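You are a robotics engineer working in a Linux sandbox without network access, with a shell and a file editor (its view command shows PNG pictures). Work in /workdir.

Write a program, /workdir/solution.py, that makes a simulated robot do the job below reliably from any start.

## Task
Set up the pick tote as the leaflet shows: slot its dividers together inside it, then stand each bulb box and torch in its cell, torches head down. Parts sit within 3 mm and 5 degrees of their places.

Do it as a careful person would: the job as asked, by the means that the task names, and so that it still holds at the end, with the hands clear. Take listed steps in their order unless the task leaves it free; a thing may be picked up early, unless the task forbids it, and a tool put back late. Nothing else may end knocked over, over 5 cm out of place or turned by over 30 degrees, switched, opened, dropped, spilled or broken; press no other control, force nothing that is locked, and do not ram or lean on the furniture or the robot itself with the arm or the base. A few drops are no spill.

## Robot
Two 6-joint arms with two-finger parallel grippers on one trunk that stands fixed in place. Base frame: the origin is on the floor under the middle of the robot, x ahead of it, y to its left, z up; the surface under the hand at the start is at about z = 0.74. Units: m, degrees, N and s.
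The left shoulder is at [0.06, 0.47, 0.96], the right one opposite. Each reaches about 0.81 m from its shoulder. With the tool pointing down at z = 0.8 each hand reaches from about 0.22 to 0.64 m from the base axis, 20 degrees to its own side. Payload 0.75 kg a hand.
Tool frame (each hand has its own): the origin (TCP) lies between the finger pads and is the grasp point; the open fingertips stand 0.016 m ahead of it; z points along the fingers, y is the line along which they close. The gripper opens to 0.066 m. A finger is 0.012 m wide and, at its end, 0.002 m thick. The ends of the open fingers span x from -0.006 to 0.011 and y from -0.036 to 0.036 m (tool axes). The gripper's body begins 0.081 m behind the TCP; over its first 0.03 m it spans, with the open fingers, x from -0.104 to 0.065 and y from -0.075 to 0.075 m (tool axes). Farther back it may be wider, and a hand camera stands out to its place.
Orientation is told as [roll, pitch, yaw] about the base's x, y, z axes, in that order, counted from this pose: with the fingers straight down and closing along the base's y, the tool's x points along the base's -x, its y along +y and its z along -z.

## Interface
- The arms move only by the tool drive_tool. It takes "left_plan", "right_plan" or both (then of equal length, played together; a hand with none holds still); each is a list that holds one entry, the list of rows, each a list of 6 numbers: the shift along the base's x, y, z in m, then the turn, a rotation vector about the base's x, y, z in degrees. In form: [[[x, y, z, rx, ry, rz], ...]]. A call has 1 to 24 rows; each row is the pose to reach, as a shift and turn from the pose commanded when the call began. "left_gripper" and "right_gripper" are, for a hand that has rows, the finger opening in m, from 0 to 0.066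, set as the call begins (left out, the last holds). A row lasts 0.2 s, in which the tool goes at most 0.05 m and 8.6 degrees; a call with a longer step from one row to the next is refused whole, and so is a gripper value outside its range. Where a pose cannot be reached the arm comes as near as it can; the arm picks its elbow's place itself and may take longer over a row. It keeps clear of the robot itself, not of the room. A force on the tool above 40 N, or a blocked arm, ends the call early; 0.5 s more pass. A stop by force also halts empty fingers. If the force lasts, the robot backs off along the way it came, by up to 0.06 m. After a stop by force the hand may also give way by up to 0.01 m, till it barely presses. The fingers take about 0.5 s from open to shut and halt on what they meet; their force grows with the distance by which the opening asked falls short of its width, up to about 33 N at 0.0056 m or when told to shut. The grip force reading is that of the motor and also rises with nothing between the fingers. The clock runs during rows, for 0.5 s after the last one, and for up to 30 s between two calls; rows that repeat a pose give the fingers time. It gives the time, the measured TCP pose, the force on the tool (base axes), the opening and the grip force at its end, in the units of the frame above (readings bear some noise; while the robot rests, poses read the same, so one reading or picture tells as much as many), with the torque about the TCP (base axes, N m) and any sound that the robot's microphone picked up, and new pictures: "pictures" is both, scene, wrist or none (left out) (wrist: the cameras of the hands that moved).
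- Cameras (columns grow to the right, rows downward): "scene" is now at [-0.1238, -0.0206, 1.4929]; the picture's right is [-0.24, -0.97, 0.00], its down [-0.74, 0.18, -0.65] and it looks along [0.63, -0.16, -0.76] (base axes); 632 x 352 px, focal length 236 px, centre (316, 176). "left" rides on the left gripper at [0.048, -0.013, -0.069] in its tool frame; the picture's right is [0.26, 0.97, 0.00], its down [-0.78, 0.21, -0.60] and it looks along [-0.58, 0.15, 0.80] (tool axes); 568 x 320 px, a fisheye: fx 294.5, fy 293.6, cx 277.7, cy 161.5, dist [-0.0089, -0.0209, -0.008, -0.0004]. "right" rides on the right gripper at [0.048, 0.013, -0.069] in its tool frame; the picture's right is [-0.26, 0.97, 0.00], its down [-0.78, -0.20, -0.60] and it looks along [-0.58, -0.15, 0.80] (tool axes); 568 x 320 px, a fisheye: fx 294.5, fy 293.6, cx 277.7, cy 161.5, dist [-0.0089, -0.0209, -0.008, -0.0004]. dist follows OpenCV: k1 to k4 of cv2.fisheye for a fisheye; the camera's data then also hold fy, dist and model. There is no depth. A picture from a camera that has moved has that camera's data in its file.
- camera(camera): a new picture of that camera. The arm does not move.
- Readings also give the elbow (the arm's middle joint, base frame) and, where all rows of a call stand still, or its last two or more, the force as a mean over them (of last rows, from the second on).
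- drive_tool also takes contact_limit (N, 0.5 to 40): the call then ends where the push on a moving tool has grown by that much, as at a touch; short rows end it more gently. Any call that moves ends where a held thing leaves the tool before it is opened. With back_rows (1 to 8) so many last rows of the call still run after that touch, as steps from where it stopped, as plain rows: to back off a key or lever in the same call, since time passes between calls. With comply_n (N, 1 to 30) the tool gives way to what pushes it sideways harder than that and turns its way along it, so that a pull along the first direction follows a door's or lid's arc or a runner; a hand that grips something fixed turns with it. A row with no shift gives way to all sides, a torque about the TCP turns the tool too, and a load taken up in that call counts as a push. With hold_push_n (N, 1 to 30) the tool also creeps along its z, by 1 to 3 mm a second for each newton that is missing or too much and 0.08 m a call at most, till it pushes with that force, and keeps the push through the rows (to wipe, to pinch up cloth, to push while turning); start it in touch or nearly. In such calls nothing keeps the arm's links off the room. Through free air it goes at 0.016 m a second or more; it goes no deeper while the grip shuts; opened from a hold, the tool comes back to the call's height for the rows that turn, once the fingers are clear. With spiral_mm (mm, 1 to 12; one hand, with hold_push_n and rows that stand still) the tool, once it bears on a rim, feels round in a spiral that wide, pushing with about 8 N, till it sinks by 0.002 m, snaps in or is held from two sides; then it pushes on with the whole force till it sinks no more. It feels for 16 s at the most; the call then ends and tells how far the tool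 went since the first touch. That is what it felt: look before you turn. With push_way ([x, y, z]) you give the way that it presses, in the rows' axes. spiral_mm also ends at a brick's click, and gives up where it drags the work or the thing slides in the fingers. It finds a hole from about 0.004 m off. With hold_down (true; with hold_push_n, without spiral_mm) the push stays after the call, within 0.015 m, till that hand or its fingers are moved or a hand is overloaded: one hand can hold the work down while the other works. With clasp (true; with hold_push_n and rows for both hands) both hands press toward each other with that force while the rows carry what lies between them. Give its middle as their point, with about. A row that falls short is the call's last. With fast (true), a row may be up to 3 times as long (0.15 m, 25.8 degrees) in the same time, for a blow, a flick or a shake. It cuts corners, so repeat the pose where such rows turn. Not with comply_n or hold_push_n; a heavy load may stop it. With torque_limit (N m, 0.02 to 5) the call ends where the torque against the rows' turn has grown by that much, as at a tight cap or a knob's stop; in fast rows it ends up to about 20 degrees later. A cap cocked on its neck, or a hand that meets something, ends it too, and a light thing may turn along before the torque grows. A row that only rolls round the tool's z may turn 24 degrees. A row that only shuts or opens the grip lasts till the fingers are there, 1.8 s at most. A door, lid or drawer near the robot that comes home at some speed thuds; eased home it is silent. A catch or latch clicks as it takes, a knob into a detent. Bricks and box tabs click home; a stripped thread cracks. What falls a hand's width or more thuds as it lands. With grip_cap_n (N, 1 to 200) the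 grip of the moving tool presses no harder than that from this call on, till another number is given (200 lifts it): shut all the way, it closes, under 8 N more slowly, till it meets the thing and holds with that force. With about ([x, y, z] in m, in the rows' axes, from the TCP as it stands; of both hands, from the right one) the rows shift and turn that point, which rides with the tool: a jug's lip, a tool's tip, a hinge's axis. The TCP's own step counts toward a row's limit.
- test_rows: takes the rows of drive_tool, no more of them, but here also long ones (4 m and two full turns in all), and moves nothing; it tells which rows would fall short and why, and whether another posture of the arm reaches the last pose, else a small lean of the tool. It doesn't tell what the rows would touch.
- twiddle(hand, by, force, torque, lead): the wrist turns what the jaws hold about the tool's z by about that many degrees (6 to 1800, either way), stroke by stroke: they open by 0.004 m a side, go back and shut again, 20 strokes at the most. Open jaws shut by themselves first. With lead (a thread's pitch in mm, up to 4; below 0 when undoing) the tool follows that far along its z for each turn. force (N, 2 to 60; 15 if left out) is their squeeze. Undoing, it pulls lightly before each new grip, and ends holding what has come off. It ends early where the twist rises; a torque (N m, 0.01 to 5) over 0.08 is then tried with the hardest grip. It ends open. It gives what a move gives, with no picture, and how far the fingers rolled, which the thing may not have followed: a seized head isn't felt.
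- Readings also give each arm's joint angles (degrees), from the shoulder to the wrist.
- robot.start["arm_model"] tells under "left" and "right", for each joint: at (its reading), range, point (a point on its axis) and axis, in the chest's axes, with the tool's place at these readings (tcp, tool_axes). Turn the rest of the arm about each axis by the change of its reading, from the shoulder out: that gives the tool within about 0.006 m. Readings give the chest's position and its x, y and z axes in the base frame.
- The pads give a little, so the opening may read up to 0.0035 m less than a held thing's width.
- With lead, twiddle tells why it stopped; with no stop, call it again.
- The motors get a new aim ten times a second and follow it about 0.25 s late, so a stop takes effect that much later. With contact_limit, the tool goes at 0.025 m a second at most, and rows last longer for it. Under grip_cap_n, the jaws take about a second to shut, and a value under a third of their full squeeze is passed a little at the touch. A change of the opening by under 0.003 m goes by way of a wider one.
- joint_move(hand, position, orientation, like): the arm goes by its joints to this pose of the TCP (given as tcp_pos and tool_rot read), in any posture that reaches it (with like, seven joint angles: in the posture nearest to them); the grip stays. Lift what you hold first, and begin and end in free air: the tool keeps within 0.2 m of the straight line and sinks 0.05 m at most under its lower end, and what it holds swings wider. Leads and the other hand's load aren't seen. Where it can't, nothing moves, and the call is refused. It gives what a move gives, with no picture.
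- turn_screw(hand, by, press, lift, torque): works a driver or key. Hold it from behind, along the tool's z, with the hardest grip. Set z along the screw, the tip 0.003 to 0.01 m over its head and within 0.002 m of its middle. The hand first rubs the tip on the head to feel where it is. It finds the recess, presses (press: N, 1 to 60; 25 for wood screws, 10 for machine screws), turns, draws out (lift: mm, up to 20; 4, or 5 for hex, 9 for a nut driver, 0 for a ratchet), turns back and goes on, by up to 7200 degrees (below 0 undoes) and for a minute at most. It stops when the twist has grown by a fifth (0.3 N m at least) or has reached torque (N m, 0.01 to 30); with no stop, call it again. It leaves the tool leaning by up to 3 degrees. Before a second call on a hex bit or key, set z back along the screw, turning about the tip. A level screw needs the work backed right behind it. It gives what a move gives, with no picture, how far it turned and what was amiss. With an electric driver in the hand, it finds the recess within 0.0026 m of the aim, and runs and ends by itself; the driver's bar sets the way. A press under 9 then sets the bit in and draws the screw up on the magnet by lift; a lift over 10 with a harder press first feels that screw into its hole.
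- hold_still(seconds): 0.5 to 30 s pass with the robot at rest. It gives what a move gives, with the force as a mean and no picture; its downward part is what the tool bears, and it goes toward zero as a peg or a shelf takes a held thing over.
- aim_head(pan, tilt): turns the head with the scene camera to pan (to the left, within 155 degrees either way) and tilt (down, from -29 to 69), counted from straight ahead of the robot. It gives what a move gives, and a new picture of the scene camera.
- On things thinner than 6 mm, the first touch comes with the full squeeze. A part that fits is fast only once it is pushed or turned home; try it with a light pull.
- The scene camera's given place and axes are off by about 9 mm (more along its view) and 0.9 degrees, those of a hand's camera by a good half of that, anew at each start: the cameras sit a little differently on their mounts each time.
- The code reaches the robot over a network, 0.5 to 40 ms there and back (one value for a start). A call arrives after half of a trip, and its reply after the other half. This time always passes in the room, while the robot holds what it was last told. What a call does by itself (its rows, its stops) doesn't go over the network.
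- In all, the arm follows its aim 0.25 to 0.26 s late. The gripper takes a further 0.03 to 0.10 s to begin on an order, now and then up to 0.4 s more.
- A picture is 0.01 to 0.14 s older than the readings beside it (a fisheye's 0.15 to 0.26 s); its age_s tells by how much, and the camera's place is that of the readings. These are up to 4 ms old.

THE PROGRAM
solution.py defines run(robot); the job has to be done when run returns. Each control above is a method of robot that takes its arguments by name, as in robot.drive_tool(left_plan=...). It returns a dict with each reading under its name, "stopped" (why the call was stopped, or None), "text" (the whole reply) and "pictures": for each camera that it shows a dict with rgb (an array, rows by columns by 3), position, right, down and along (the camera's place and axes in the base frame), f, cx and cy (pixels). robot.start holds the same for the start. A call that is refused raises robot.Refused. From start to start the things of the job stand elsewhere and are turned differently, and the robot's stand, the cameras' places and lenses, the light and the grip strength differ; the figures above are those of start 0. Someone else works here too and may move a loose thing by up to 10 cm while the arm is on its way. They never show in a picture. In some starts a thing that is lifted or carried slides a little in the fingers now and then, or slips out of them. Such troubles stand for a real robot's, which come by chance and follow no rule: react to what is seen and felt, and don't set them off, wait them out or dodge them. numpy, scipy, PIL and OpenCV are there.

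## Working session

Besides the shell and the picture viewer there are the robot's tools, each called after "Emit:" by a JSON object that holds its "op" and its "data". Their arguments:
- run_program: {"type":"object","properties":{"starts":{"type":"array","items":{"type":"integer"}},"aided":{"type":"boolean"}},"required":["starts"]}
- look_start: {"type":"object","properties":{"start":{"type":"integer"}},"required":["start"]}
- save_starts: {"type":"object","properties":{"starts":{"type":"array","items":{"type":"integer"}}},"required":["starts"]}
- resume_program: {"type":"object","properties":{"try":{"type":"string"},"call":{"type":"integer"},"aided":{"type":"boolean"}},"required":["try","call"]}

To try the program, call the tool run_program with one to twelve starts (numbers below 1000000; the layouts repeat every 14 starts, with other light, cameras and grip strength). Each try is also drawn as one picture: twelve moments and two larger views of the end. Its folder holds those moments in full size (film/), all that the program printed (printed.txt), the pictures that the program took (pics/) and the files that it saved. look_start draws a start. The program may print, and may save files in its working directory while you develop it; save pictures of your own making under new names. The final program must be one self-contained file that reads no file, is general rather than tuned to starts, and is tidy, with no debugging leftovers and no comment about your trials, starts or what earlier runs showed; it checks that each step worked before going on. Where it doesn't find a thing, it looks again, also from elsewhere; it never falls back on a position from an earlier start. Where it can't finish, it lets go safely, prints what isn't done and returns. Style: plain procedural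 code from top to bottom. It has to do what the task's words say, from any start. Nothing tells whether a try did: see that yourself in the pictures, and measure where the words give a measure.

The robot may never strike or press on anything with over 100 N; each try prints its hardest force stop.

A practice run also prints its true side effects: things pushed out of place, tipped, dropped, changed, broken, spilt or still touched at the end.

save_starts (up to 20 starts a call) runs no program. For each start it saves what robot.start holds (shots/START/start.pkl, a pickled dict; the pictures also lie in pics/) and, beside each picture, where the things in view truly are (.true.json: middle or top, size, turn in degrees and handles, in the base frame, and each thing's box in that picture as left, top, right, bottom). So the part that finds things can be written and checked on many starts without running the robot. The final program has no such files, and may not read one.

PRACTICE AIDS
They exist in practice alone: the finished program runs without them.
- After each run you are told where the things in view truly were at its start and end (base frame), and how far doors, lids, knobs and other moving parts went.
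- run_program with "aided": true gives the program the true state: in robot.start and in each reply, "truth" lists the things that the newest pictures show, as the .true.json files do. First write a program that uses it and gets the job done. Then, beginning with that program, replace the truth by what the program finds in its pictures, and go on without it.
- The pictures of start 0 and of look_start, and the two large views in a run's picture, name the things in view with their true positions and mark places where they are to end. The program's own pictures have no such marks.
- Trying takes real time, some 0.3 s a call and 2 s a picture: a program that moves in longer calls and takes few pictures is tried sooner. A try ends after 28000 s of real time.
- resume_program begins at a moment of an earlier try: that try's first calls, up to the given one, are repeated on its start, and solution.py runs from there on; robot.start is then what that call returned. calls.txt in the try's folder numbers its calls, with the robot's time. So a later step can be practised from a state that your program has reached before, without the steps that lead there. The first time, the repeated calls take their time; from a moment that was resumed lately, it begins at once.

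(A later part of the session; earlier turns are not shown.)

```bash
cd /workdir && cat m/h_items.py m/i_plan.py
```

```text
# ---------------------------------------------------------------- finding the loose things

# The leaflet's cells from left to right: the back row, then the front row.
ROWS = [("box", PITCH / 2, ("blue", "blue", "orange", "purple")), ("torch", -PITCH / 2, ("red", "green", "green", "red"))]
SEARCH_GRID = np.mgrid[0.19:0.86:0.012, -0.76:0.76:0.012, 0.76:0.84:0.025]
SEARCH_POINTS = SEARCH_GRID.reshape(3, -1).T


def middle(thing):
    return thing["pose"][:3, 3] + thing["pose"][:3, 2] * HEIGHT[thing["kind"]] / 2


def rested(thing, ground, poses):
    """The poses, raised or lowered till the thing touches the ground."""
    return shift(z=depth_under(ground, carried(poses, thing["shape"]["corners"]), 0).max(-1)) @ poses


def lying_poses(thing, ground, places):
    """Poses for rows of: x and y of the middle, height above the ground, heading, tilt and roll."""
    x, y, lift, turn, tilt, roll = places.T
    poses = shift(x, y) @ spin("z", turn) @ spin("y", tilt) @ spin("z", roll - turn) @ shift(z=-HEIGHT[thing["kind"]] / 2)
    return shift(z=np.maximum(lift, 0)) @ rested(thing, ground, poses)


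def cropped(view, point, radius):
    """The part of a view round a point, or None if it doesn't show that."""
    local = (point - view["pose"][:3, 3]) @ view["pose"][:3, :3]
    pixel, half = to_pixels(view, local), radius * view["focal"][0] / length(local) * 1.2 + 3
    left, top = np.maximum(pixel - half, 0).astype(int)
    right, bottom = np.maximum(pixel + half, 0).astype(int)
    part = dict(view, centre=view["centre"] - [left, top], distance=length(local),
                **{key: view[key][top:bottom, left:right] for key in ("looks", "clear")})
    return part if local[2] > 0.02 and part["clear"].sum() > 0.4 * half ** 2 else None


def hidden_share(view, thing, others, distance):
    """Where in a view other things would hide this one, or could be taken for it."""
    height, width = view["clear"].shape
    step = max(2, height * width // 12000)
    pixels = np.stack(np.meshgrid(np.arange(step / 2, width, step), np.arange(step / 2, height, step)), -1) - 0.5
    depth, _, _, who = cast(others, view["pose"][:3, 3], rays_of(view, pixels.reshape(-1, 2)))
    alike = np.array([other["colour"] == thing["colour"] for other in others] + [False])[who].reshape(pixels.shape[:2])
    alike = cv2.dilate(alike.astype(np.uint8), np.ones((3, 3))) > 0
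    hidden = alike | (depth.reshape(alike.shape) < distance - 0.025)
    return cv2.resize(hidden.astype(np.float32), (width, height))


def likely_places(thing, views, others, count):
    """The few separate points at which the views agree best on the thing's colour."""
    votes, voters = np.zeros(len(SEARCH_POINTS)), np.full(len(SEARCH_POINTS), 1.0)
    for view in views:
        pixels, ways = project(view, SEARCH_POINTS), SEARCH_POINTS - view["pose"][:3, 3]
        vote = sample(view["looks"] @ AGREEMENT[TINT[thing["colour"]]], pixels) * (ways @ view["pose"][:3, 2] > 0.03)
        some = np.nonzero(vote > 0)[0]
        depth, _, _, who = cast(others, view["pose"][:3, 3], unit(ways[some]))
        alike = np.array([other["colour"] == thing["colour"] for other in others] + [False])[who]
        vote[some[alike | (depth < length(ways[some]))]] = 0
        votes += np.where(vote > 0, vote, 0.15 * vote)
        voters += np.abs(vote)
    votes[inside(of_kind(others, "leaflet"), SEARCH_POINTS, -0.012)] = 0
    plan = cv2.GaussianBlur(np.maximum(votes / voters, 0).reshape(SEARCH_GRID.shape[1:]).sum(2), (0, 0), 0.8)
    places = []
    while len(places) < count and plan.max() > 0.06:
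        peak = np.unravel_index(plan.argmax(), plan.shape)
        places.append(np.r_[SEARCH_GRID[:2, peak[0], peak[1], 0], 0.785])
        patches = cv2.connectedComponents((plan > 0.5 * plan.max()).astype(np.uint8))[1]
        sprawl = (patches == patches[peak]) & ((patches == patches[peak]).sum() > 90)
        plan[sprawl | (length(SEARCH_GRID[:2, :, :, 0].T - places[-1][:2]).T < 0.055)] = 0
    return places


def colour_judge(thing, views, others, point, radius):
    """A function that tells, for poses of the thing near this point, how much of it agrees with the views, or how much could."""
    shape, parts = thing["shape"], []
    for view in sorted(filter(None, (cropped(view, point, radius) for view in views)), key=lambda part: part["distance"])[:8]:
        weight = (1 - hidden_share(view, thing, others, view["distance"])) * view["clear"] * min(0.3 / view["distance"], 1.5)
        maps = {tint: (image * weight).astype(np.float32) for tint, image in agreement_maps(view, shape["point_tints"]).items()}
        parts.append((view, inverse(view["pose"]), maps, {tint: np.abs(image) for tint, image in maps.items()}))
    return lambda poses, whole=False: np.zeros(len(poses)) + 1e3 * sum(
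        colour_score(view, most if whole else maps, shape, to_camera @ poses) for view, to_camera, maps, most in parts)


def search_near(thing, views, others, ground, point):
    """The pose near a point in which the thing agrees best with the views, that agreement, and its share of the most possible."""
    judge = colour_judge(thing, views, others, point, 0.09)
    spots = point[:2] + np.mgrid[-1:2, -1:2].reshape(2, -1).T * 0.016
    families = [[(0, 0, roll) for roll in (0, 30, 60)], [(turn, tilt, turn) for turn in range(0, 360, 45) for tilt in (20, 50)]]
    families += [[(turn + side, 92, turn + side) for turn in range(0, 120, 20)] for side in (0, 120, 240)]
    found = []
    for family in families:
        guesses = np.array([(x, y, 0, *angles) for x, y in spots for angles in family])
        found.append(anneal(lambda places: judge(lying_poses(thing, ground, places)) * (1 - 3 * np.abs(places[:, 2])),
                            guesses, np.diag([0.008, 0.008, 0.006, 14, 10, 14]), 7, 6, 6))
    place, value = max(found, key=lambda result: result[1])
    pose = lying_poses(thing, ground, place[None])[0]
    centre = pose @ shift(z=HEIGHT[thing["kind"]] / 2)
    step, value = anneal(lambda steps: judge(nudge(centre, steps) @ inverse(centre) @ pose), np.zeros((1, 6)),
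                         np.sqrt(spread(2, 2, 2, 4, 4, 8)), 6, 6, 8)
    pose = nudge(centre, step) @ inverse(centre) @ pose
    return pose, value, value / (judge(pose[None], whole=True)[0] + 1e-6)


def sharpen(thing, views, things, doubt):
    """Fits a thing to its edges, as standing upright on the ground where it nearly does. Returns the share of edges that agree."""
    views = [view for view in views if cropped(view, middle(thing), 0.06)]
    if not views:
        return 0.0
    agree, expected, _ = fit_edges(thing, views, [thing], things, doubt, (5, 3, 2))
    ground = ground_map(things)
    upright = shift(*middle(thing)) @ spin("z", heading(thing["pose"])) @ shift(z=-HEIGHT[thing["kind"]] / 2)
    standing = rested(thing, ground, upright)
    if lean(thing["pose"]) < 7 and abs(standing[2, 3] - upright[2, 3]) < 0.006:
        thing["pose"] = standing
        agree, expected, _ = fit_edges(thing, views, [thing], things, spread(4, 4, 0.3, 0.1, 0.1, 10), (3, 2))
    return agree / (expected + 5)


def obstacles(things, thing):
    return [other for other in without(things, thing) if other["kind"] not in ("table", "board")]


def search_item(thing, views, things):
    """Looks for a thing all over the table. Returns whether it was found."""
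    others, ground = obstacles(things, thing), ground_map(things)
    best = 0
    for point in likely_places(thing, views, others, 6):
        pose, value, share = search_near(thing, views, others, ground, point)
        trial = dict(thing, pose=pose)
        fit = sharpen(trial, views, without(things, thing) + [trial], spread(3, 3, 3, 5, 5, 10)) if share > 0.3 else 0
        merit = share + fit - 3 * inside(others, carried(trial["pose"], thing["shape"]["points"]), 0.004).mean()
        print("   search", thing["colour"], trial["pose"][:3, 3].round(3), "lean %.0f value %.2f share %.2f fit %.2f merit %.2f" % (lean(pose), value, share, fit, merit))  #DBG
        if merit > max(best, 0.95) and value > 0.15:
            thing["pose"], best = trial["pose"], merit
        if best > 1.35:
            break
    return best > 0


def make_items():
    return [make_thing(kind, (box_shape if kind == "box" else torch_shape)(colour), None, colour)
            for kind, _, colours in ROWS for colour in colours]


def find_items(items, views, things):
    """Adds to things the items that these views show. Those that they don't show, or only poorly, are marked as astray."""
    for thing in of_kind(things, "leaflet", "gun", "feeder"):
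        fit_edges(thing, views, [thing], things, spread(15, 10, 0.1, 0.05, 0.05, 3), (14, 8, 4, 2))
    for item in items:
        item["astray"] = not search_item(item, views, things)
        if not item["astray"]:
            things.append(item)
    for item in of_kind(things, "box", "torch"):
        item["astray"] = sharpen(item, views, things, spread(2, 2, 2, 3, 3, 6)) < 0.4


# ---------------------------------------------------------------- planning grips

def grip_poses(alongs, heights, angles, short_by=0.0):
    """Tool poses in a thing's frame. The fingers close along its x and are tilted about that line."""
    y, z, angle = np.array(list(itertools.product(alongs, heights, angles)), float).T
    return shift(0, y, z) @ spin("x", angle) @ spin("z", 90) @ TOOL_DOWN @ shift(*(-PAD - short_by * UP))


FROM_ABOVE = range(-72, 73, 12)
SIDEWAYS = [side * angle for side in (-1, 1) for angle in (78, 90, 102, 114, 126, 138)]
GRIPS = dict(box=np.vstack([grip_poses([0], (0.083, 0.072, 0.06), FROM_ABOVE), grip_poses([0], (0.07, 0.047), SIDEWAYS),
                            grip_poses([0], (0.047, 0.022), SIDEWAYS, 0.008)]),
             torch=np.vstack([grip_poses([0], (0.092, 0.08, 0.066), FROM_ABOVE), grip_poses([0], (0.085, 0.07, 0.054), SIDEWAYS)]),
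             long=grip_poses((-0.018, 0.018), [0.041], range(-48, 49, 8)),
             short=grip_poses((-0.03, -0.022, 0.022, 0.03), [0.041], range(-48, 49, 8)))
TURNS = dict(box=np.arange(0, 360, 90), torch=np.arange(0, 360, 15), long=np.array([0, 180]), short=np.array([0, 180]))
FINGER_PLAY = (0.02, 0.013, 0.007)
BACK_OFF = 0.06
REGRIP_COST = 1.8


def tool_costs(arm, room, thickness, tools):
    """How awkward each tool pose is for gripping or letting go; infinite where it is out of reach or blocked."""
    stages = np.stack([tools, tools @ shift(z=-BACK_OFF), shift(z=BACK_OFF) @ tools])
    joints = joints_for(arm["hand"], stages, arm["calibration"])
    spare, swing = joint_room(joints).min(0), np.abs(joints - joints[0]).max((0, 2))
    costs = np.full(len(tools), np.inf)
    some = np.nonzero((spare > 0) & (swing < 50))[0]
    stages, joints, tools = stages[:, some], joints[:, some], tools[some]
    narrow, wide = finger_points(thickness + FINGER_PLAY[2]), finger_points(thickness + FINGER_PLAY[0])
    blocked = touches(room, tools, narrow, 1) | touches(room, tools, HAND_POINTS, 3) | arm_touches(room, arm, joints[0])
    for way in (0.02, 0.04, BACK_OFF):
        blocked |= touches(room, tools @ shift(z=-way), np.vstack([narrow[::2], HAND_TIPS]), 1)
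    costs[some] = (np.where(blocked, np.inf, 0) + 0.4 * ((180 - lean(tools)) / 45) ** 2 + 2 * tools[:, 2, 1] ** 2
                   + ramp(spare[some], 16, 0) ** 2 + ramp(swing[some], 20, 50) + 0.4 * ramp(joints[0, :, 2], 65, 24) ** 2
                   + 1.0 * touches(room, tools, narrow, 3) + 0.3 * touches(room, tools, wide, 4)
                   + 1.0 * touches(room, tools, HAND_POINTS, 7) + 0.3 * touches(room, tools, HAND_POINTS, 15))
    return costs


def grip_costs(arm, room, kind, poses, grips, slant=0.55, skew=0):
    """For each pose of a thing and each grip, the cost with the best of the thing's equal turns, and that turn."""
    turns = spin("z", TURNS[kind] + skew)
    turned = poses[:, None] @ turns
    upward = turned[..., 2, :3]
    node, turn, grip = np.nonzero((upward @ grips[:, :3, 2].T < -0.35) & (np.abs(upward @ grips[:, :3, 1].T) < slant))
    costs = np.full(turned.shape[:2] + (len(grips),), np.inf)
    if len(node):
        costs[node, turn, grip] = tool_costs(arm, room, THICKNESS[kind] + abs(skew) / 3000, turned[node, turn] @ grips[grip])
    return costs.min(1) + abs(skew) / 9, turns[costs.argmin(1)]


def resting_spots(thing, things, room):
    """Free, level places where a thing can be put down between two grips."""
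    board = of_kind(things, "board")
    if thing["kind"] in ("long", "short"):
        stands = [board[0]["pose"] @ shift(x, y) for kind, x, y in STANDS if "long" == kind or thing["kind"] == kind]
        return np.reshape([pose for pose in stands if not inside(things, carried(pose, 0.035 * UP[None]), -0.01)[0]], (-1, 4, 4))
    ground, centres = height_map(board), np.mgrid[0.27:0.66:0.02, -0.56:0.57:0.02].reshape(2, -1).T
    centres = centres[np.argsort(length((centres - board[0]["pose"][:2, 3] * [0.8, 0]) * [1, 0.6]))]
    postures = [(0, 0, roll) for roll in ((0, 22, 45, 68) if thing["kind"] == "box" else (0,))]
    postures += [(turn, 90 if thing["kind"] == "box" else 94, turn + 90) for turn in range(0, 360, 30)]
    spots = []
    for posture in postures:
        poses = lying_poses(thing, ground, np.array([(x, y, 0, *posture) for x, y in centres]))
        footprint = carried(poses, np.vstack([thing["shape"]["corners"] * [1.35, 1.35, 1.05], thing["shape"]["points"][::6]])) * [1, 1, 0]
        free = depth_under(room, footprint, 18).max(1) - 0.018 - depth_under(ground, footprint, 0).min(1) < 0.002
        for _ in range(22):
            if free.any():
                spots.append(poses[free.argmax()])
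                free &= length(centres - centres[free.argmax()]) > 0.075
    return np.reshape(spots, (-1, 4, 4))


def stopovers(arms, things, thing):
    """Resting spots for this kind of thing, and the cost of each for each arm and grip."""
    room = height_map(things)
    spots = resting_spots(thing, things, room)
    table = np.stack([grip_costs(arm, room, thing["kind"], spots, GRIPS[thing["kind"]], 0.1)[0] for arm in arms], 1)
    return spots, table + 0.3 * (lean(spots) > 45)[:, None, None]


def plan_moves(arms, things, thing, spots, table, aside=False):
    """A plan for each place that is open to the thing: the poses on the way with the cost left from each, and the first grip.

    With aside, the plans only lead to a resting spot.
    """
    kind, room = thing["kind"], height_map(without(things, thing))
    skews = (0, -11, 11, -22, 22) if kind == "box" and lean(thing["pose"]) > 45 else (0,)
    picks = [[grip_costs(arm, room, kind, thing["pose"][None], GRIPS[kind], skew=skew) for arm in arms] for skew in skews]
    pick_costs = np.array([[costs[0] for costs, _ in row] for row in picks]) + thing["grudge"]
    plans = []
    for goal in goal_poses(things, thing):
        direct = onward = 1.5 * np.array([grip_costs(arm, room, kind, goal[None], GRIPS[kind])[0][0] for arm in arms])
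        for _ in range(3):
            values = np.minimum(REGRIP_COST + (table + onward).min((1, 2)), 30)
            detour = (table + values[:, None, None]).min(0, initial=np.inf)
            onward = np.minimum(direct, detour)
        total = pick_costs + (detour if aside else onward)
        skew, hand, grip = np.unravel_index(total.argmin(), total.shape)
        plans.append(dict(thing=thing, cost=total.min(), arm=arms[hand], grip=picks[skew][hand][1][0, grip] @ GRIPS[kind][grip],
                          choice=(hand, grip), poses=np.vstack([goal[None], spots]), values=np.r_[np.inf if aside else 0, values]))
    return plans


def plan_put(arm, things, plan):
    """The pose on the way in which the held thing is best put down, and whether that is its place; None if there is none."""
    thing, poses = arm["load"], plan["poses"]
    costs, turns = grip_costs(arm, height_map(without(things, thing)), thing["kind"], poses, inverse(arm["in_hand"])[None])
    total = costs[:, 0] * np.where(plan["values"] == 0, 1.5, 1) + 0.3 * (lean(poses) > 45) + plan["values"]
    best = total.argmin()
    return (poses[best] @ turns[best, 0], best == 0, best) if np.isfinite(total[best]) else None


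def goal_poses(things, thing):
    """The places in the tote where this thing belongs and that aren't taken by another."""
    floor = of_kind(things, "tote")[0]["pose"] @ shift(z=FLOOR_Z - BOARD_Z)
    places = dict(long=[floor], short=[floor @ shift(y=y) @ spin("z", 90) for y in (PITCH, 0, -PITCH)])
    for kind, x, colours in ROWS:
        places[kind] = [floor @ shift(x, (1.5 - k) * PITCH) for k, colour in enumerate(colours) if colour == thing["colour"]]
    taken = [other["pose"][:3, 3] for other in of_kind(without(things, thing), thing["kind"]) if other["placed"]]
    return [goal for goal in places[thing["kind"]] if all(length(goal[:3, 3] - point) > 0.02 for point in taken)]


def next_move(arms, things, waiting):
    """Shares out the places among alike things at the least cost, and returns the plan for the most awkward thing.

    Where none can be gripped, the plan sets a neighbour aside. Returns None if that doesn't help either.
    """
    options, ways = [], stopovers(arms, things, waiting[0])
    for colour in sorted({thing["colour"] for thing in waiting}):
        plans = [plan_moves(arms, things, thing, *ways) for thing in waiting if thing["colour"] == colour]
        shares = itertools.permutations(range(len(plans[0])), len(plans))
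        share = min(shares, key=lambda share: sum(min(row[k]["cost"], 50) for row, k in zip(plans, share)))
        options += [row[k] for row, k in zip(plans, share)]
    for plan in sorted(options, key=lambda plan: -plan["cost"]):
        if plan["cost"] > 3:
            for other in of_kind(without(things, plan["thing"]), "box", "torch"):
                if not other["placed"] and length(middle(other) - middle(plan["thing"])) < 0.16:
                    freed = min(p["cost"] for p in plan_moves(arms, without(things, other), plan["thing"], *ways))
                    if freed < min(plan["cost"] - 1.8, 20):
                        clearing = plan_moves(arms, things, other, *stopovers(arms, things, other), aside=True)[0]
                        if clearing["cost"] < 20:
                            return clearing
        if plan["cost"] < 20:
            return plan
    return None
```

```bash
cd /workdir && cat m/j_handle.py m/k_task.py
```

```text
# ---------------------------------------------------------------- keeping track of things

DIVIDERS, ITEMS = ("long", "short"), ("box", "torch")


def doubt_about(pivot, pose, *sigmas):
    """The covariance of a pose, from deviations along and about the axes of another pose."""
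    axes, lever = pivot[:3, :3], pose[:3, 3] - pivot[:3, 3]
    slopes = np.block([[axes, np.cross(axes.T, lever).T], [np.zeros((3, 3)), axes]])
    return slopes @ spread(*sigmas) @ slopes.T


def colour_start(thing, views, things, doubt):
    """The pose within a thing's doubt in which its colours agree best with the views."""
    prior, root = thing["pose"], np.linalg.cholesky(doubt)
    judge = colour_judge(thing, views, obstacles(things, thing), middle(thing), 0.08)
    whole = judge(prior[None], whole=True)[0] + 1e-6
    step, _ = anneal(lambda steps: judge(nudge(prior, steps @ root.T)) / whole - 0.006 * (steps * steps).sum(1),
                     np.vstack([np.zeros(6), 1.5 * RANDOM.normal(size=(100, 6))]), 0.5 * np.eye(6), 6, 6, 8)
    return nudge(prior, root @ step)


def track(thing, views, things, doubt):
    """Fits a thing anew within its doubt. Returns the share of its edges that agree, or None if too few are in view."""
    prior, root = thing["pose"], np.linalg.cholesky(doubt)
    best = (-1, 0, prior)
    for attempt in range(7):
        if attempt == 1 and thing["kind"] in ITEMS:
            thing["pose"] = colour_start(dict(thing, pose=prior), views, without(things, thing), doubt)
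        elif attempt:
            thing["pose"] = nudge(prior, root @ RANDOM.normal(0, 1.3, 6))
        agree, expected, _ = fit_edges(thing, views, [thing], things, doubt, (10, 6, 4, 3, 2), prior)
        moved = length(np.linalg.solve(root, offset(thing["pose"], prior)))
        best = max(best, (agree / (expected + 4) - 0.04 * moved, expected, thing["pose"]), key=lambda fit: fit[0])
        print("      track", thing["colour"], "%d/%d" % (agree, expected), (offset(thing["pose"], prior) * U).round(1))  #DBG
        if best[0] > 0.62 or best[1] < 12:
            break
    thing["pose"] = best[2] if best[0] > 0.3 else prior
    return best[0] if best[1] >= 12 else None


def is_gone(thing, view, things):
    """Whether a view shows the bare table or board where a box or torch should be."""
    shape, eye = thing["shape"], view["pose"][:3, 3]
    coloured = shape["point_tints"] == TINT[thing["colour"]]
    points, normals = carried(thing["pose"], shape["points"][coloured]), shape["normals"][coloured] @ thing["pose"][:3, :3].T
    rays = unit(points - eye)
    seen = (cast(things, eye, rays)[0] > length(points - eye) - 0.003) & (rays @ view["pose"][:3, 2] > 0.3)
    area = (seen * np.maximum(-(rays * normals).sum(1), 0) * shape["patch"]) @ sample(view["looks"], project(view, points))
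    own, bare = area[LOOKS.index(thing["colour"])], area[LOOKS.index("wood")] + area[LOOKS.index("grey")]
    return bare > 0.0005 and bare > 3 * own


def find_again(thing, views, things):
    """Checks that a resting thing is about where it was, and corrects its pose."""
    centre = thing["pose"] @ shift(z=HEIGHT[thing["kind"]] / 2)
    sigmas = (0.6, 2, 1, 1, 2, 0.6) if thing["kind"] in DIVIDERS else (3, 3, 3, 3, 3, 5)
    fit = track(thing, views, things, doubt_about(centre, thing["pose"], *sigmas))
    if thing["kind"] in ITEMS and fit is not None:
        if fit < 0.3 or is_gone(thing, views[-1], things):
            return False
        sharpen(thing, views, things, spread(1, 1, 1, 1, 1, 2))
    return fit is None or fit > 0.3


def move_tote(things, pose):
    """Puts the tote at a level pose, and what stands in it along with it."""
    tote = of_kind(things, "tote")[0]
    motion = shift(*pose[:2, 3], BOARD_Z) @ spin("z", heading(pose)) @ inverse(tote["pose"])
    for thing in things:
        if thing is tote or thing["placed"]:
            thing["pose"] = motion @ thing["pose"]


def follow_tote(view, things, play=1.0, reaches=(5, 3, 2)):
    """The tote stands loose, so it is measured anew in every view. Returns False if it is clearly not where it was."""
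    tote, seen = of_kind(things, "tote")[0], dict(view)
    targets = [tote] + [thing for thing in of_kind(things, *DIVIDERS) if thing["placed"]]
    doubt = doubt_about(tote["pose"], view["pose"], 1.2 * play, 1.2 * play, 0.2, 0.05, 0.05, 0.6 * play)
    agree, expected, _ = fit_edges(seen, [seen], targets, things, doubt, reaches)
    print("   tote %d/%d" % (agree, expected), (offset(view["pose"] @ inverse(seen["pose"]) @ tote["pose"], of_kind(things, "board")[0]["pose"] @ shift(TOTE_AHEAD)) * U).round(1))  #DBG
    if agree > max(30, 0.5 * expected):
        move_tote(things, view["pose"] @ inverse(seen["pose"]) @ tote["pose"])
    return expected < 60 or agree > 0.4 * expected


def look(arm, things):
    """Takes a picture from the hand, and from it corrects where the hand, its load and the tote are."""
    view = raw_view(arm)
    mask_fingers(view, camera_mount(arm["hand"], arm["calibration"]), arm["opening"])
    classify(view, arm["neutral"])
    place_view(arm, view)
    dbg_state(arm, view, things)  #DBG
    if holds(arm):
        load, tool = arm["load"], tool_pose(arm)
        track(load, [view], things, doubt_about(tool @ shift(*PAD), load["pose"], 3, 0.4, 3, 0.8, 5, 0.8))
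        arm["in_hand"] = inverse(tool) @ load["pose"]
    anchor(arm, view, things)
    view["shows_tote"] = follow_tote(view, things)
    arm["fix"] = view["pose"] @ inverse(camera_pose(arm["hand"], arm["joints"], arm["calibration"]))
    take_reply(arm, arm["reply"])
    dbg_show(view, things)  #DBG
    return view


def glance(arm, head):
    """A new picture from the head, which has not moved since it took the view head."""
    view = dict(head_view(arm["robot"].camera(camera="scene")["pictures"]["scene"]), pose=head["pose"])
    classify(view, head["neutral"])
    return view


# ---------------------------------------------------------------- picking up and putting down

def spans(arm, thing):
    """Whether the closed fingers stand as far apart as they do on this thing."""
    return max(THICKNESS[thing["kind"]] - 0.007, 0.0008) < arm["opening"] < THICKNESS[thing["kind"]] + 0.017


def holds(arm):
    return arm["load"] is not None and spans(arm, arm["load"])


def widest_opening(things, thing, tool):
    """The widest opening with which the fingers get to and from this pose past the other things."""
    room, way = height_map(without(things, thing)), tool @ shift(z=np.linspace(0, -BACK_OFF, 5))
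    openings = THICKNESS[thing["kind"]] + np.array(FINGER_PLAY)
    return next((opening for opening in openings if not touches(room, way, finger_points(opening), 3).any()), openings[-1])


def squared(thing, in_hand):
    """How a thing sits once the closing fingers have centred it and turned it to lie flat between them."""
    side = np.abs(in_hand[1, :2]).argmax()
    across = in_hand[:3, side] * np.sign(in_hand[1, side])
    if thing["kind"] == "torch":
        across = unit(np.array([0, 1, 0]) - in_hand[1, 2] * in_hand[:3, 2])
    held = shift(*(in_hand[:3, 3] + in_hand[:3, 2] * ((PAD - in_hand[:3, 3]) @ in_hand[:3, 2])))
    turned = nudge(held, np.r_[0, 0, 0, np.cross(across, [0, 1, 0])]) @ inverse(held) @ in_hand
    return shift(y=-held[1, 3]) @ turned


def travel_over(arm, things, tool, **options):
    return travel(arm, things, np.clip(joints_for(arm["hand"], tool, arm["calibration"]), LOWEST, HIGHEST), **options)


def pick(plan, things, head):
    """Grips and lifts a thing. Returns None, or what went wrong."""
    arm, thing, grip = plan["arm"], plan["thing"], plan["grip"]
    fingers = arm["hand"] + "_gripper"
    travel_over(arm, things, thing["pose"] @ grip @ shift(z=-BACK_OFF), **{fingers: WIDE_OPEN})
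    views, overview = [look(arm, things)], glance(arm, head)
    for item in of_kind(things, *ITEMS):
        item["astray"] = is_gone(item, overview, things) or is_gone(item, views[0], things)
    if any(item["astray"] for item in things):
        return "something was moved"
    for back in (BACK_OFF, 0.025):
        if not find_again(thing, views, things):
            thing["astray"] = True
            return "it is not where it was"
        tool = thing["pose"] @ grip
        if not np.isfinite(tool_costs(arm, height_map(without(things, thing)), THICKNESS[thing["kind"]], tool[None])[0]):
            return "the way to it is blocked"
        opening = widest_opening(things, thing, tool)
        glide(arm, tool @ shift(z=-back), 0.25, **{fingers: opening})
        if back == BACK_OFF:
            views.append(look(arm, things))
    settle(arm, tool @ shift(z=-back), PAD[None], 0.0015)
    glide(arm, tool, 0.15)
    settle(arm, tool, PAD[None], 0.0015, 3)
    set_fingers(arm, 0)
    print("   gripped", arm["opening"], arm["reply"][arm["hand"] + "_gripper_force"], (offset(tool_pose(arm), tool) * U).round(1))  #DBG
    if not spans(arm, thing):
        let_go(arm, opening)
        thing["astray"] = True
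        return "the fingers missed it"
    arm["load"], arm["in_hand"], thing["placed"] = thing, squared(thing, inverse(tool_pose(arm)) @ thing["pose"]), False
    glide(arm, shift(z=0.025) @ tool_pose(arm), 0.15, free=False)
    rise(arm, things)
    look(arm, things)
    return None if holds(arm) else "it slipped out"


def let_go(arm, opening):
    """Opens the fingers and draws them back along themselves."""
    arm["load"] = None
    set_fingers(arm, opening)
    glide(arm, tool_pose(arm) @ shift(z=-BACK_OFF), 0.2, free=False)


def tool_for(arm, base, place, height=0.0):
    """The tool pose that has the load at a height over a place, given in the frame of the thing base."""
    return shift(z=height) @ base["pose"] @ place @ inverse(arm["in_hand"])


def load_miss(arm, tool):
    """How far each corner of the load is from where this tool pose has it."""
    corners = carried(arm["in_hand"], arm["load"]["shape"]["corners"])
    return carried(tool_pose(arm), corners) - carried(tool, corners)


def steer(arm, things, base, place, height, tolerance):
    """Brings the load to a height over a place, by sight."""
    for _ in range(4):
        settle(arm, tool_for(arm, base, place, height), carried(arm["in_hand"], arm["load"]["shape"]["corners"]), 0.8 * tolerance)
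        look(arm, things)
        miss = length(load_miss(arm, tool_for(arm, base, place, height)) * SIDEWAYS_FIRST).max()
        print("    steer", (offset(arm["load"]["pose"], shift(z=height) @ base["pose"] @ place) * U).round(1), "%.1f" % (1e3 * miss))  #DBG
        if miss < tolerance or not holds(arm):
            break


def lower(arm, things, base, place):
    """Lowers the load in stages to just over a place. Returns False if it caught on something or slipped out."""
    slotted = arm["load"]["kind"] in DIVIDERS
    glide(arm, tool_for(arm, base, place, 0.057), 0.25)
    steer(arm, things, base, place, 0.056, 0.0014 if slotted else 0.003)
    for height in (0.04, 0.0035):
        if not holds(arm) or glide(arm, tool_for(arm, base, place, height), 0.1, free=not slotted):
            return False
        look(arm, things)
        print("    lowered", height, (offset(arm["load"]["pose"], shift(z=height) @ base["pose"] @ place) * U).round(1), arm["reply"][arm["hand"] + "_contact_force"])  #DBG
        if load_miss(arm, tool_for(arm, base, place, height))[:, 2].max() > 0.005:
            return False
    if not slotted and length(load_miss(arm, tool_for(arm, base, place, height)) * SIDEWAYS_FIRST).max() > 0.0018:
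        steer(arm, things, base, place, height, 0.0018)
    return holds(arm)


def put(arm, things, base, place):
    """Sets the load down at a place in the frame of the thing base. Returns None, or what went wrong."""
    thing = arm["load"]
    travel_over(arm, things, tool_for(arm, base, place))
    if not look(arm, things)["shows_tote"] and base["kind"] == "tote":
        return "the tote was moved"
    if not any(holds(arm) and lower(arm, things, base, place) for _ in range(4)):
        return "it doesn't go in" if holds(arm) else "it slipped out"
    for again in range(3):
        if again:
            glide(arm, tool_for(arm, base, place, 0.004), 0.1, free=False)
        glide(arm, tool_for(arm, base, place, -0.0015), 0.08, free=False)
        print("    down", (offset(thing["pose"], base["pose"] @ place) * U).round(1))  #DBG
        if thing["kind"] in DIVIDERS or length(load_miss(arm, tool_for(arm, base, place)).mean(0)[:2]) < 0.0015:
            break
    opening = widest_opening(things, thing, tool_pose(arm))
    thing["pose"], thing["placed"] = base["pose"] @ place, base["kind"] == "tote"
    let_go(arm, opening)
    thing["astray"] = not find_again(thing, [look(arm, things)], things)
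    return "it is not where it was put" if thing["astray"] else None


# ---------------------------------------------------------------- the job

ORDER = DIVIDERS + ITEMS
MOST_MOVES = 60
NAMES = dict(long="long divider", short="short divider", box="{} bulb box", torch="{} torch")
SWEEP = [(x, y, 0.78) for y in (-0.45, -0.2, 0.05, 0.3, 0.5) for x in (0.33, 0.56)]


def name_of(thing):
    return NAMES[thing["kind"]].format(thing["colour"])


def make_way(arms, arm, things):
    for other in without(arms, arm):
        park(other, things)


def survey(arms):
    """Finds the kit and calibrates both arms against it. Returns the things and the views, the head's first, or None."""
    for pan, tilt in ((0, 48), (0, 56), (-20, 48), (20, 48), (0, 40)):
        found = find_kit(arms[0]["robot"].aim_head(pan=pan, tilt=tilt)["pictures"]["scene"])
        if found:
            things, views = found[0] + find_surroundings(found[1], found[0]), [found[1]]
            for arm in arms:
                make_way(arms, arm, things)
                views += calibrate_arm(arm, things) or [None]
            if all(views):
                return things, views
            make_way(arms, None, things)
    return None


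def look_at(arms, things, point, earlier, distance=0.2):
    """A hand's view of a point, from a direction that the earlier views don't have; none if no hand gets there."""
    seen_from = [unit(point - view["pose"][:3, 3]) for view in earlier if view["lens"] is not None and cropped(view, point, 0.03)]
    others, best = [thing for thing in obstacles(things, None) if not inside([thing], point[None], -0.01)[0]], None
    for arm, reach in itertools.product(arms, (distance, distance + 0.07, distance + 0.15)):
        joints, ways = viewpoints(arm, things, point, reach)
        if len(joints):
            novelty = np.min([length(ways - way) for way in seen_from + [-UP, UP]], 0)
            merits = (np.minimum(novelty, 0.6) - 3 * reach - 0.001 * np.abs(joints - arm["joints"]).max(1)
                      - (cast(others, point, -ways)[0] < reach))
            if best is None or merits.max() > best[0]:
                best = merits.max(), arm, joints[merits.argmax()]
    if best is None:
        return []
    _, arm, joints = best
    make_way(arms, arm, things)
    travel(arm, things, joints, **{arm["hand"] + "_gripper": WIDE_OPEN})
    return [look(arm, things)]


def locate(item, arms, things, head):
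    """Searches for a box or torch: from the head, round its last place, then all over the table. Adds it to things if found."""
    make_way(arms, None, things)
    views = [glance(arms[0], head)]
    for points in ([], [] if item["pose"] is None else [middle(item)] * 2, SWEEP):
        for point in points:
            views += look_at(arms, things, np.array(point), views, 0.28)
        if search_item(item, views, things):
            for _ in range(2):
                views += look_at(arms, things + [item], middle(item), views)
            if search_item(item, views, things):
                things.append(item)
                return True
    return False


def find_tote(arms, things, head):
    """Searches for the tote round its last place, with the head camera."""
    view, tote = glance(arms[0], head), of_kind(things, "tote")[0]
    patches = scene_patches([tote] + [thing for thing in things if thing["placed"]], view["pose"][:3, 3])
    to_tote = inverse(tote["pose"])
    patches.update(points=carried(to_tote, patches["points"]), normals=patches["normals"] @ to_tote[:3, :3].T)
    x, y = tote["pose"][:2, 3, None] + np.arange(-0.12, 0.13, 0.02)
    move_tote(things, search_flat(view, patches, BOARD_Z, x, y, heading(tote["pose"]) + np.arange(-30, 31, 15))[0])
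    follow_tote(view, things, 5, (3, 2, 2))


def misfit(thing, things):
    """How far a thing is from the nearest of its places, as a share of what is allowed."""
    shares = [9.0]
    for goal in goal_poses(things, thing):
        error = inverse(goal) @ thing["pose"]
        period = dict(long=180, short=180, box=90, torch=1e-6)[thing["kind"]]
        turn = abs((heading(error) + period / 2) % period - period / 2)
        centre = error[:3, 3] + (error[:3, 2] - UP) * HEIGHT[thing["kind"]] / 2
        shares.append(max(length(centre) / 0.003, np.hypot(turn, lean(error)) / 5))
    return min(shares)


def set_down(plan, things, head):
    """Puts the load in its place, or else on the way there. Returns None, or what went wrong last."""
    arm, trouble = plan["arm"], "there is no room to put it down"
    for _ in range(5):
        target = plan_put(arm, things, plan) if holds(arm) else None
        if target is None:
            break
        base = of_kind(things, "tote" if target[1] else "board")[0]
        trouble = put(arm, things, base, inverse(base["pose"]) @ target[0])
        if arm["load"] is None:
            return trouble
        print("  put:", trouble)  #DBG
        if trouble == "the tote was moved":
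            before = base["pose"]
            find_tote([arm], things, head)
            plan["poses"][0] = base["pose"] @ inverse(before) @ plan["poses"][0]
        else:
            plan["values"][target[2]] = np.inf
    return trouble


def empty_hand(arm, things):
    """After a failure: lowers what the hand still holds onto what lies under it, and lets go."""
    thing = arm["load"]
    if thing is None:
        return
    thing["astray"] = True
    if holds(arm):
        room = height_map(without(things, thing))
        drop = depth_under(room, carried(thing["pose"], thing["shape"]["corners"]), 0).max()
        glide(arm, shift(z=drop) @ tool_pose(arm), 0.15, free=False)
        let_go(arm, widest_opening(things, thing, tool_pose(arm)))
    arm["load"] = None


def move(plan, arms, things, head):
    """Carries out a plan, and checks where the thing has come to rest."""
    arm, thing = plan["arm"], plan["thing"]
    print("PLAN", name_of(thing), thing["pose"][:3, 3], "lean %d" % lean(thing["pose"]), arm["hand"], "cost %.1f tilt %d" % (plan["cost"], 180 - lean(thing["pose"] @ plan["grip"])))  #DBG
    make_way(arms, arm, things)
    trouble = pick(plan, things, head) or set_down(plan, things, head)
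    empty_hand(arm, things)
    print("DONE", trouble, thing["placed"], "misfit %.2f" % misfit(thing, things))  #DBG
    if trouble:
        print(f"The {name_of(thing)}: {trouble}.")
        thing["grudge"] = thing["grudge"] + np.zeros((len(arms), len(GRIPS[thing["kind"]])))
        thing["grudge"][plan["choice"]] += 0.7
    if thing["placed"] and misfit(thing, things) > 0.75:
        thing["placed"] = False


def inspect_tote(arms, things):
    """Looks at the tote from several sides, and marks the parts that are not in their places."""
    tote, views = of_kind(things, "tote")[0], []
    for y in (0.06, -0.06, 0.0):
        views += look_at(arms, things, carried(tote["pose"], np.array([[0, y, 0.08]]))[0], views, 0.18)
    for thing in [thing for thing in things if thing["placed"]]:
        thing["astray"] = not find_again(thing, views, things)
        print("CHECK", name_of(thing), thing["astray"], "misfit %.2f" % misfit(thing, things))  #DBG
        thing["placed"] = not thing["astray"] and misfit(thing, things) < 0.9


def set_up_tote(arms, things, parts, head):
    searches = 0
    for _ in range(MOST_MOVES):
        for item in of_kind(parts, *ITEMS):
            if item["astray"] and searches < 20:
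                searches, item["placed"], things[:] = searches + 1, False, without(things, item)
                item["astray"] = not locate(item, arms, things, head)
        if all(part["placed"] for part in parts):
            inspect_tote(arms, things)
        kinds = [kind for kind in ORDER if not all(part["placed"] for part in of_kind(parts, kind))]
        if not kinds:
            return
        groups = [[thing for thing in of_kind(things, kind) if not thing["placed"]] for kind in (kinds[:1] if kinds[0] in DIVIDERS else kinds)]
        plan = next(filter(None, (next_move(arms, things, waiting) for waiting in groups if waiting)), None)
        if plan is not None:
            move(plan, arms, things, head)
        elif searches >= 20 or not any(item["astray"] for item in of_kind(parts, *ITEMS)):
            return


def run(robot):
    arms = [make_arm(robot, hand) for hand in HANDS]
    for arm in arms:
        take_aim(arm, PARKED.astype(float))
    set_fingers(arms[0], 0); print("EMPTY", arms[0]["opening"])  #DBG
    scene = survey(arms)
    if scene is None:
        print("Nothing is done: the kit was not found, or the arms could not be calibrated against it.")
        return
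    things, views = scene
    items = make_items()
    find_items(items, views, things)
    parts = of_kind(things, *DIVIDERS) + items
    try:
        set_up_tote(arms, things, parts, views[0])
    except robot.Refused as refusal:
        print("The robot refused a move:", refusal)
    for arm in arms:
        empty_hand(arm, things)
        park(arm, things)
    undone = [name_of(part) for part in parts if not part["placed"]]
    print("Not in place: " + ", ".join(undone) + "." if undone else "The tote is set up.")
```

```bash
cd /workdir && cat dbg.py dev.py st.py lg.sh t14.py ed.py build.py
```

```text
def draw(view,things,targets=None,s=2,gamma=0.7):
    im=cv2.resize((255*(np.clip(view['image'],0,255)/255)**gamma).astype(np.uint8)[...,::-1],None,fx=s,fy=s,interpolation=cv2.INTER_CUBIC)
    e=expected_edges(view,targets or things,things); off,w=find_edges(view,e,2)
    for u,o,ww in zip(e['pixels'],off,w): cv2.circle(im,tuple(((u+0.5)*s-0.5).round().astype(int).tolist()),1,(0,255,0) if ww>0 and abs(o)<0.9 else (0,0,255),-1)
    return im
import builtins,pickle,time,os
if os.path.exists('solution.py') and 'runs' in os.getcwd():
    _log=open('dbg.txt','w',buffering=1)
    def print(*a,**k): builtins.print(*a,file=_log,**k)
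np.set_printoptions(precision=2,suppress=True,linewidth=190)
U=np.array([1e3,1e3,1e3,57.3,57.3,57.3])
def slim(v): return {k:(v[k].astype(np.float16) if k=='image' else v[k]) for k in v if k not in('looks','depth')}
_N=[0]
def dbg_state(arm,view,things):
    _N[0]+=1; print('  look',_N[0],arm['hand'],'t=%.0f'%arm['reply']['time_s'],arm['joints'].round(0),'w %.4f'%arm['opening'])
    if 'runs' not in os.getcwd(): return
    os.makedirs('st',exist_ok=True)
    pickle.dump(dict(view=dict(slim(view),image=view['image'].round().astype(np.uint8)),arm={k:arm[k] for k in arm if k not in('robot','reply','load')},load=[i for i,t in enumerate(things) if t is arm['load']],things=[{k:t[k] for k in t if k not in('shape','views')} for t in things]),open('st/%03d.pkl'%_N[0],'wb'))
def dbg_show(view,things):
    if 'runs' in os.getcwd(): cv2.imwrite('st/%03d.jpg'%_N[0],draw(view,things,[t for t in things if t['kind']!='table'],s=2))
def dbg_servo(arm,path,way,speed,free,stopped):
    if 'runs' in os.getcwd():
        with open('servo.pkl','ab') as f: pickle.dump(dict(hand=arm['hand'],path=path,way=way,speed=speed,free=free,stopped=stopped,aim=arm['aim'],joints=arm['joints'],known=arm['aim_known'],servo=arm['servo'].copy(),load=arm['load'] and arm['load']['kind']),f)
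import build,pickle,json,time,sys,os
open('/workdir/_lib.py','w').write(build.source())
from _lib import *
import _lib as L
np.set_printoptions(precision=2,suppress=True,linewidth=190)
def grid(ims,cols,out='view/a.png'):
    h=max(i.shape[0] for i in ims);w=max(i.shape[1] for i in ims)
    ims=[cv2.copyMakeBorder(i,0,h-i.shape[0],0,w-i.shape[1],0) for i in ims]
    while len(ims)%cols: ims.append(np.zeros_like(ims[0]))
    cv2.imwrite(out,np.vstack([np.hstack(ims[i:i+cols]) for i in range(0,len(ims),cols)]))
CALS=pickle.load(open('/workdir/cal.pkl','rb'))
def oldcal(s,h):
    x=CALS[s,h]; return np.r_[x[:6],x[24:30],x[6:9]/1000,np.radians(x[9:12]),x[30:33]/1000,np.radians(x[33:35]),0,x[35:37]/1000]
def oldview(s,h,r):
    v=make_view(r['pictures'][h]); v['joints']=joints_for(h,read_tool(h,r)); v['pose']=camera_pose(h,v['joints'],oldcal(s,h)); v['hand']=h; v['w']=r[h+'_grip_width']
    mask_fingers(v,camera_mount(h,oldcal(s,h)),v['w']); return v
def truth(s): return json.load(open(f'/workdir/shots/{s%14}/pics/000_scene.true.json'))['things']
NAMES={'candle bulb box':('box','blue'),'oven bulb box':('box','orange'),'fridge bulb box':('box','purple'),'red pocket torch':('torch','red'),'green pocket torch':('torch','green')}
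def true_kit(s):
    b=[t for t in truth(s) if t['name']=='tote kit board'][0]['centre']; B=shift(b[0],b[1],BOARD_Z)
    return [make_thing('table',table_shape(),B),make_thing('board',board_shape(),B),make_thing('tote',tote_shape(),B@shift(TOTE_AHEAD))]+[make_thing(k,long_shape() if k=='long' else short_shape(),B@shift(x,y)) for k,x,y in STANDS]
def true_items(s):
    out=[]
    for t in truth(s):
        if t['name'] in NAMES:
            k,c=NAMES[t['name']]; P=shift(*t['centre'])@spin('z',t['yaw'])@shift(z=-HEIGHT[k]/2)
            out.append(dict(make_thing(k,(box_shape if k=='box' else torch_shape)(c),P,c),tilt=t['tilt'],centre=np.array(t['centre']),yaw=t['yaw']))
    return out
import glob,io,contextlib
def survey(s):
    log=pickle.load(open(sorted(glob.glob(f'/workdir/runs/01[12]_start{s}/log.pkl'))[-1],'rb'))
    K=make_kit(log['kit']); sv=log['sv']; sv['image']=sv['image'].astype(np.float32); classify(sv,neutral_colour(board_colour(sv,K))); V=[sv]
    for h in HANDS:
        for v in log[h]['views']: v['image']=v['image'].astype(np.float32); classify(v,log[h]['neutral']); V.append(v)
    return log,K,V
def compare(s,K,items):
    M=true_kit(s)[1]['pose']@inverse(K[1]['pose']); out=[]
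    for t in true_items(s):
        c=[(length(carried(M,middle(i)[None])[0]-t['centre']),i) for i in items if i['colour']==t['colour'] and i['pose'] is not None]
        if not c: out.append(t['colour']+' MISSING'); continue
        d,i=min(c,key=lambda a:a[0]); dy=((heading(M@i['pose'])-t['yaw']+45)%90-45) if t['kind']=='box' and t['tilt']<3 else 0
        out.append('%s %.0fmm t%d/%d y%d f%.1f'%(t['colour'][:3],d*1e3,t['tilt'],lean(i['pose']),dy,i.get('fit',0)))
    return out
def found_things(s):
    k=pickle.load(open(f'/workdir/view/k{s}.pkl','rb')); K=make_kit(k[1][2]); SH=dict(leaflet=leaflet_shape,gun=tape_gun_shape,feeder=feeder_shape)
    return K+[make_thing(kk,SH[kk]() if kk in SH else (box_shape if kk=='box' else torch_shape)(c),P,c) for kk,c,P in k[7:]]
_SH={}
def shape_of(k,c):
    if (k,c) not in _SH:
        _SH[k,c]=(box_shape if k=='box' else torch_shape)(c) if k in('box','torch') else dict(table=table_shape,board=board_shape,tote=tote_shape,long=long_shape,short=short_shape,leaflet=leaflet_shape,gun=tape_gun_shape,feeder=feeder_shape)[k]()
    return _SH[k,c]
def state(run,n):
    r,s=run.split('_'); fs=sorted(glob.glob('/workdir/runs/%03d_start%s/st/*.pkl'%(int(r),s))); d=pickle.load(open(fs[n-1 if n>0 else n],'rb'))
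    things=[dict(t,shape=shape_of(t['kind'],t['colour'])) for t in d['things']]; arm=d['arm']; arm['load']=things[d['load'][0]] if d['load'] else None
    v=d['view']; v['image']=v['image'].astype(np.float32); classify(v,arm['neutral']); return arm,v,things
def nstates(run):
    r,s=run.split('_'); return len(glob.glob('/workdir/runs/%03d_start%s/st/*.pkl'%(int(r),s)))
def servo_log(run):
    out=[]
    with open(run+'/servo.pkl','rb') as f:
        while f.peek(): out.append(pickle.load(f))
    return out
import sys,cv2,glob,numpy as np,os
# st.py RUN_START:n,n,n ... : montage of overlays
if os.path.exists('/workdir/view/a.png'): os.remove('/workdir/view/a.png')
ims=[]
for a in sys.argv[1:]:
    r,ns=a.split(':'); run='/workdir/runs/%03d_start%s'%(int(r.split('_')[0]),r.split('_')[1]); fs=sorted(glob.glob(run+'/st/*.jpg'))
    for n in map(int,ns.split(',')):
        f=fs[n] if n<0 else '%s/st/%03d.jpg'%(run,n); im=cv2.imread(f); cv2.putText(im,r+':'+f[-7:-4],(10,40),0,1.3,(0,255,255),3); ims.append(im)
cols=1 if len(ims)==1 else 2 if len(ims)<=6 else 3
s={1:1,2:0.6,3:0.45}[cols]
ims=[cv2.resize(i,None,fx=s,fy=s,interpolation=cv2.INTER_AREA) for i in ims]
while len(ims)%cols: ims.append(ims[0]*0)
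cv2.imwrite('/workdir/view/a.png',np.vstack([np.hstack(ims[i:i+cols]) for i in range(0,len(ims),cols)]))
#!/bin/bash
# lg.sh RUNDIR : short log
grep -v "search\|anchor .*True\|settle\|track\|^kit\|^leaflet\|^gun\|^feeder\|^fingers" $1/dbg.txt | cut -c1-${2:-150}
from dev import *
# t14.py run:n[:kind] ... zoomed crops round the load / a thing with edge dots
ims=[]
for a in sys.argv[1:]:
    run,n=a.split(':')[:2]; arm,v,T=state(run,int(n)); th=arm['load']
    if th is None: th=min(of_kind(T,'box','torch'),key=lambda t:length(middle(t)-tool_pose(arm)[:3,3]))
    else: track(th,[v],T,doubt_about(tool_pose(arm)@shift(*PAD),th['pose'],3,0.4,3,0.8,5,0.8))
    im=draw(v,T,[th],s=3,gamma=0.5); p=project(v,carried(th['pose'],th['shape']['corners']))*3
    c=np.clip((p.min(0)+p.max(0))/2,[230,330],[1704-230,960-330]).astype(int); ims.append(im[c[1]-330:c[1]+330,c[0]-230:c[0]+230])
grid(ims,3)
def sub(f,*pairs):
    f='/workdir/m/'+[n for n in __import__('os').listdir('/workdir/m') if n.startswith(f+'_')][0]; s=open(f).read()
    for a,b in zip(pairs[::2],pairs[1::2]):
        assert s.count(a)==1,(f,s.count(a),a)
        s=s.replace(a,b)
    open(f,'w').write(s)
import sys,glob,re
def source(final=False,upto='zz',extra=None):
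    s=''.join(open(f).read() for f in sorted(glob.glob('/workdir/m/*.py')) if f.split('/')[-1][:len(upto)]<=upto)
    if final: s=''.join(l for l in s.splitlines(True) if not l.rstrip().endswith('#DBG'))
    else: s+='\n'+open('/workdir/dbg.py').read()
    if extra: s+='\n'+open(extra).read()
    return s
if __name__=='__main__':
    a=sys.argv[1:]
    open('/workdir/solution.py','w').write(source(final='final' in a,extra=next((x for x in a if x.endswith('.py')),None)))
```

```bash
cd /workdir && cat t15.py; grep -n "PLAN\|DONE\|CHECK" runs/015_start13/dbg.txt | cut -c1-140 | tail -50
```

```text
from dev import *
# in-hand pose history per pick (as estimated in the run)
for run in sys.argv[1:]:
    r,s=run.split('_'); fs=sorted(glob.glob('/workdir/runs/%03d_start%s/st/*.pkl'%(int(r),s))); prev=None; out=[]
    for n,f in enumerate(fs,1):
        d=pickle.load(open(f,'rb'))
        if d['load']:
            t=d['things'][d['load'][0]]; ih=d['arm']['in_hand']; pad=shift(*PAD)
            if prev is not None:
                o=offset(ih@inverse(prev)@pad,pad)*U
                if abs(o[4])>1.5 or length(o[:3])>1.5: out.append('%d:%s[%.0f %.0f r%.0f]'%(n-1,t['kind'][0],o[0],o[2],o[4]))
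            prev=ih
        else: prev=None
    print(run,' '.join(out))
32:PLAN long divider [ 0.36 -0.09  0.75] lean 0 right cost 0.0 tilt 0
96:DONE None True misfit 0.44
97:PLAN short divider [0.55 0.11 0.75] lean 0 left cost 1.9 tilt 16
144:DONE None False misfit 9.00
145:PLAN short divider [0.4  0.11 0.75] lean 0 right cost 0.9 tilt 24
188:DONE None True misfit 0.12
189:PLAN short divider [0.48 0.11 0.75] lean 0 left cost 0.8 tilt 32
265:DONE None True misfit 0.10
266:PLAN short divider [ 0.36 -0.09  0.75] lean 0 right cost 0.0 tilt 0
307:DONE None True misfit 0.17
308:PLAN orange bulb box [0.64 0.17 0.76] lean 89 left cost 5.6 tilt 24
349:DONE None False misfit 9.00
350:PLAN orange bulb box [0.47 0.36 0.76] lean 89 left cost 2.7 tilt 41
391:DONE None False misfit 9.00
392:PLAN blue bulb box [0.33 0.16 0.75] lean 0 left cost 0.7 tilt 23
433:DONE None True misfit 0.41
434:PLAN blue bulb box [ 0.41 -0.38  0.75] lean 0 right cost 0.3 tilt 23
476:DONE None True misfit 0.07
477:PLAN orange bulb box [0.37 0.   0.75] lean 0 right cost 0.1 tilt 11
525:DONE None True misfit 0.17
526:PLAN purple bulb box [ 0.37 -0.47  0.75] lean 0 right cost 0.0 tilt 0
625:DONE None True misfit 0.26
626:PLAN red torch [ 0.59 -0.09  0.75] lean 0 right cost 0.4 tilt 23
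673:DONE None True misfit 0.34
674:PLAN green torch [ 0.65 -0.22  0.74] lean 0 right cost 0.3 tilt 24
740:DONE None True misfit 1.00
741:PLAN green torch [ 0.46 -0.06  0.75] lean 0 right cost 0.1 tilt 11
821:DONE None True misfit 0.26
822:PLAN red torch [ 0.63 -0.37  0.74] lean 0 right cost 0.1 tilt 0
938:DONE None True misfit 0.73
939:PLAN green torch [ 0.33 -0.4   0.75] lean 0 right cost 0.0 tilt 0
994:DONE None True misfit 0.42
1005:CHECK long divider False misfit 0.41
1007:CHECK short divider False misfit 0.12
1009:CHECK short divider False misfit 0.18
1011:CHECK short divider False misfit 0.14
1013:CHECK blue bulb box False misfit 0.25
1015:CHECK blue bulb box False misfit 0.58
1017:CHECK orange bulb box False misfit 0.26
1019:CHECK purple bulb box False misfit 0.11
1022:CHECK red torch False misfit 0.83
1024:CHECK green torch False misfit 0.29
1026:CHECK green torch False misfit 0.27
1028:CHECK red torch False misfit 0.23
```

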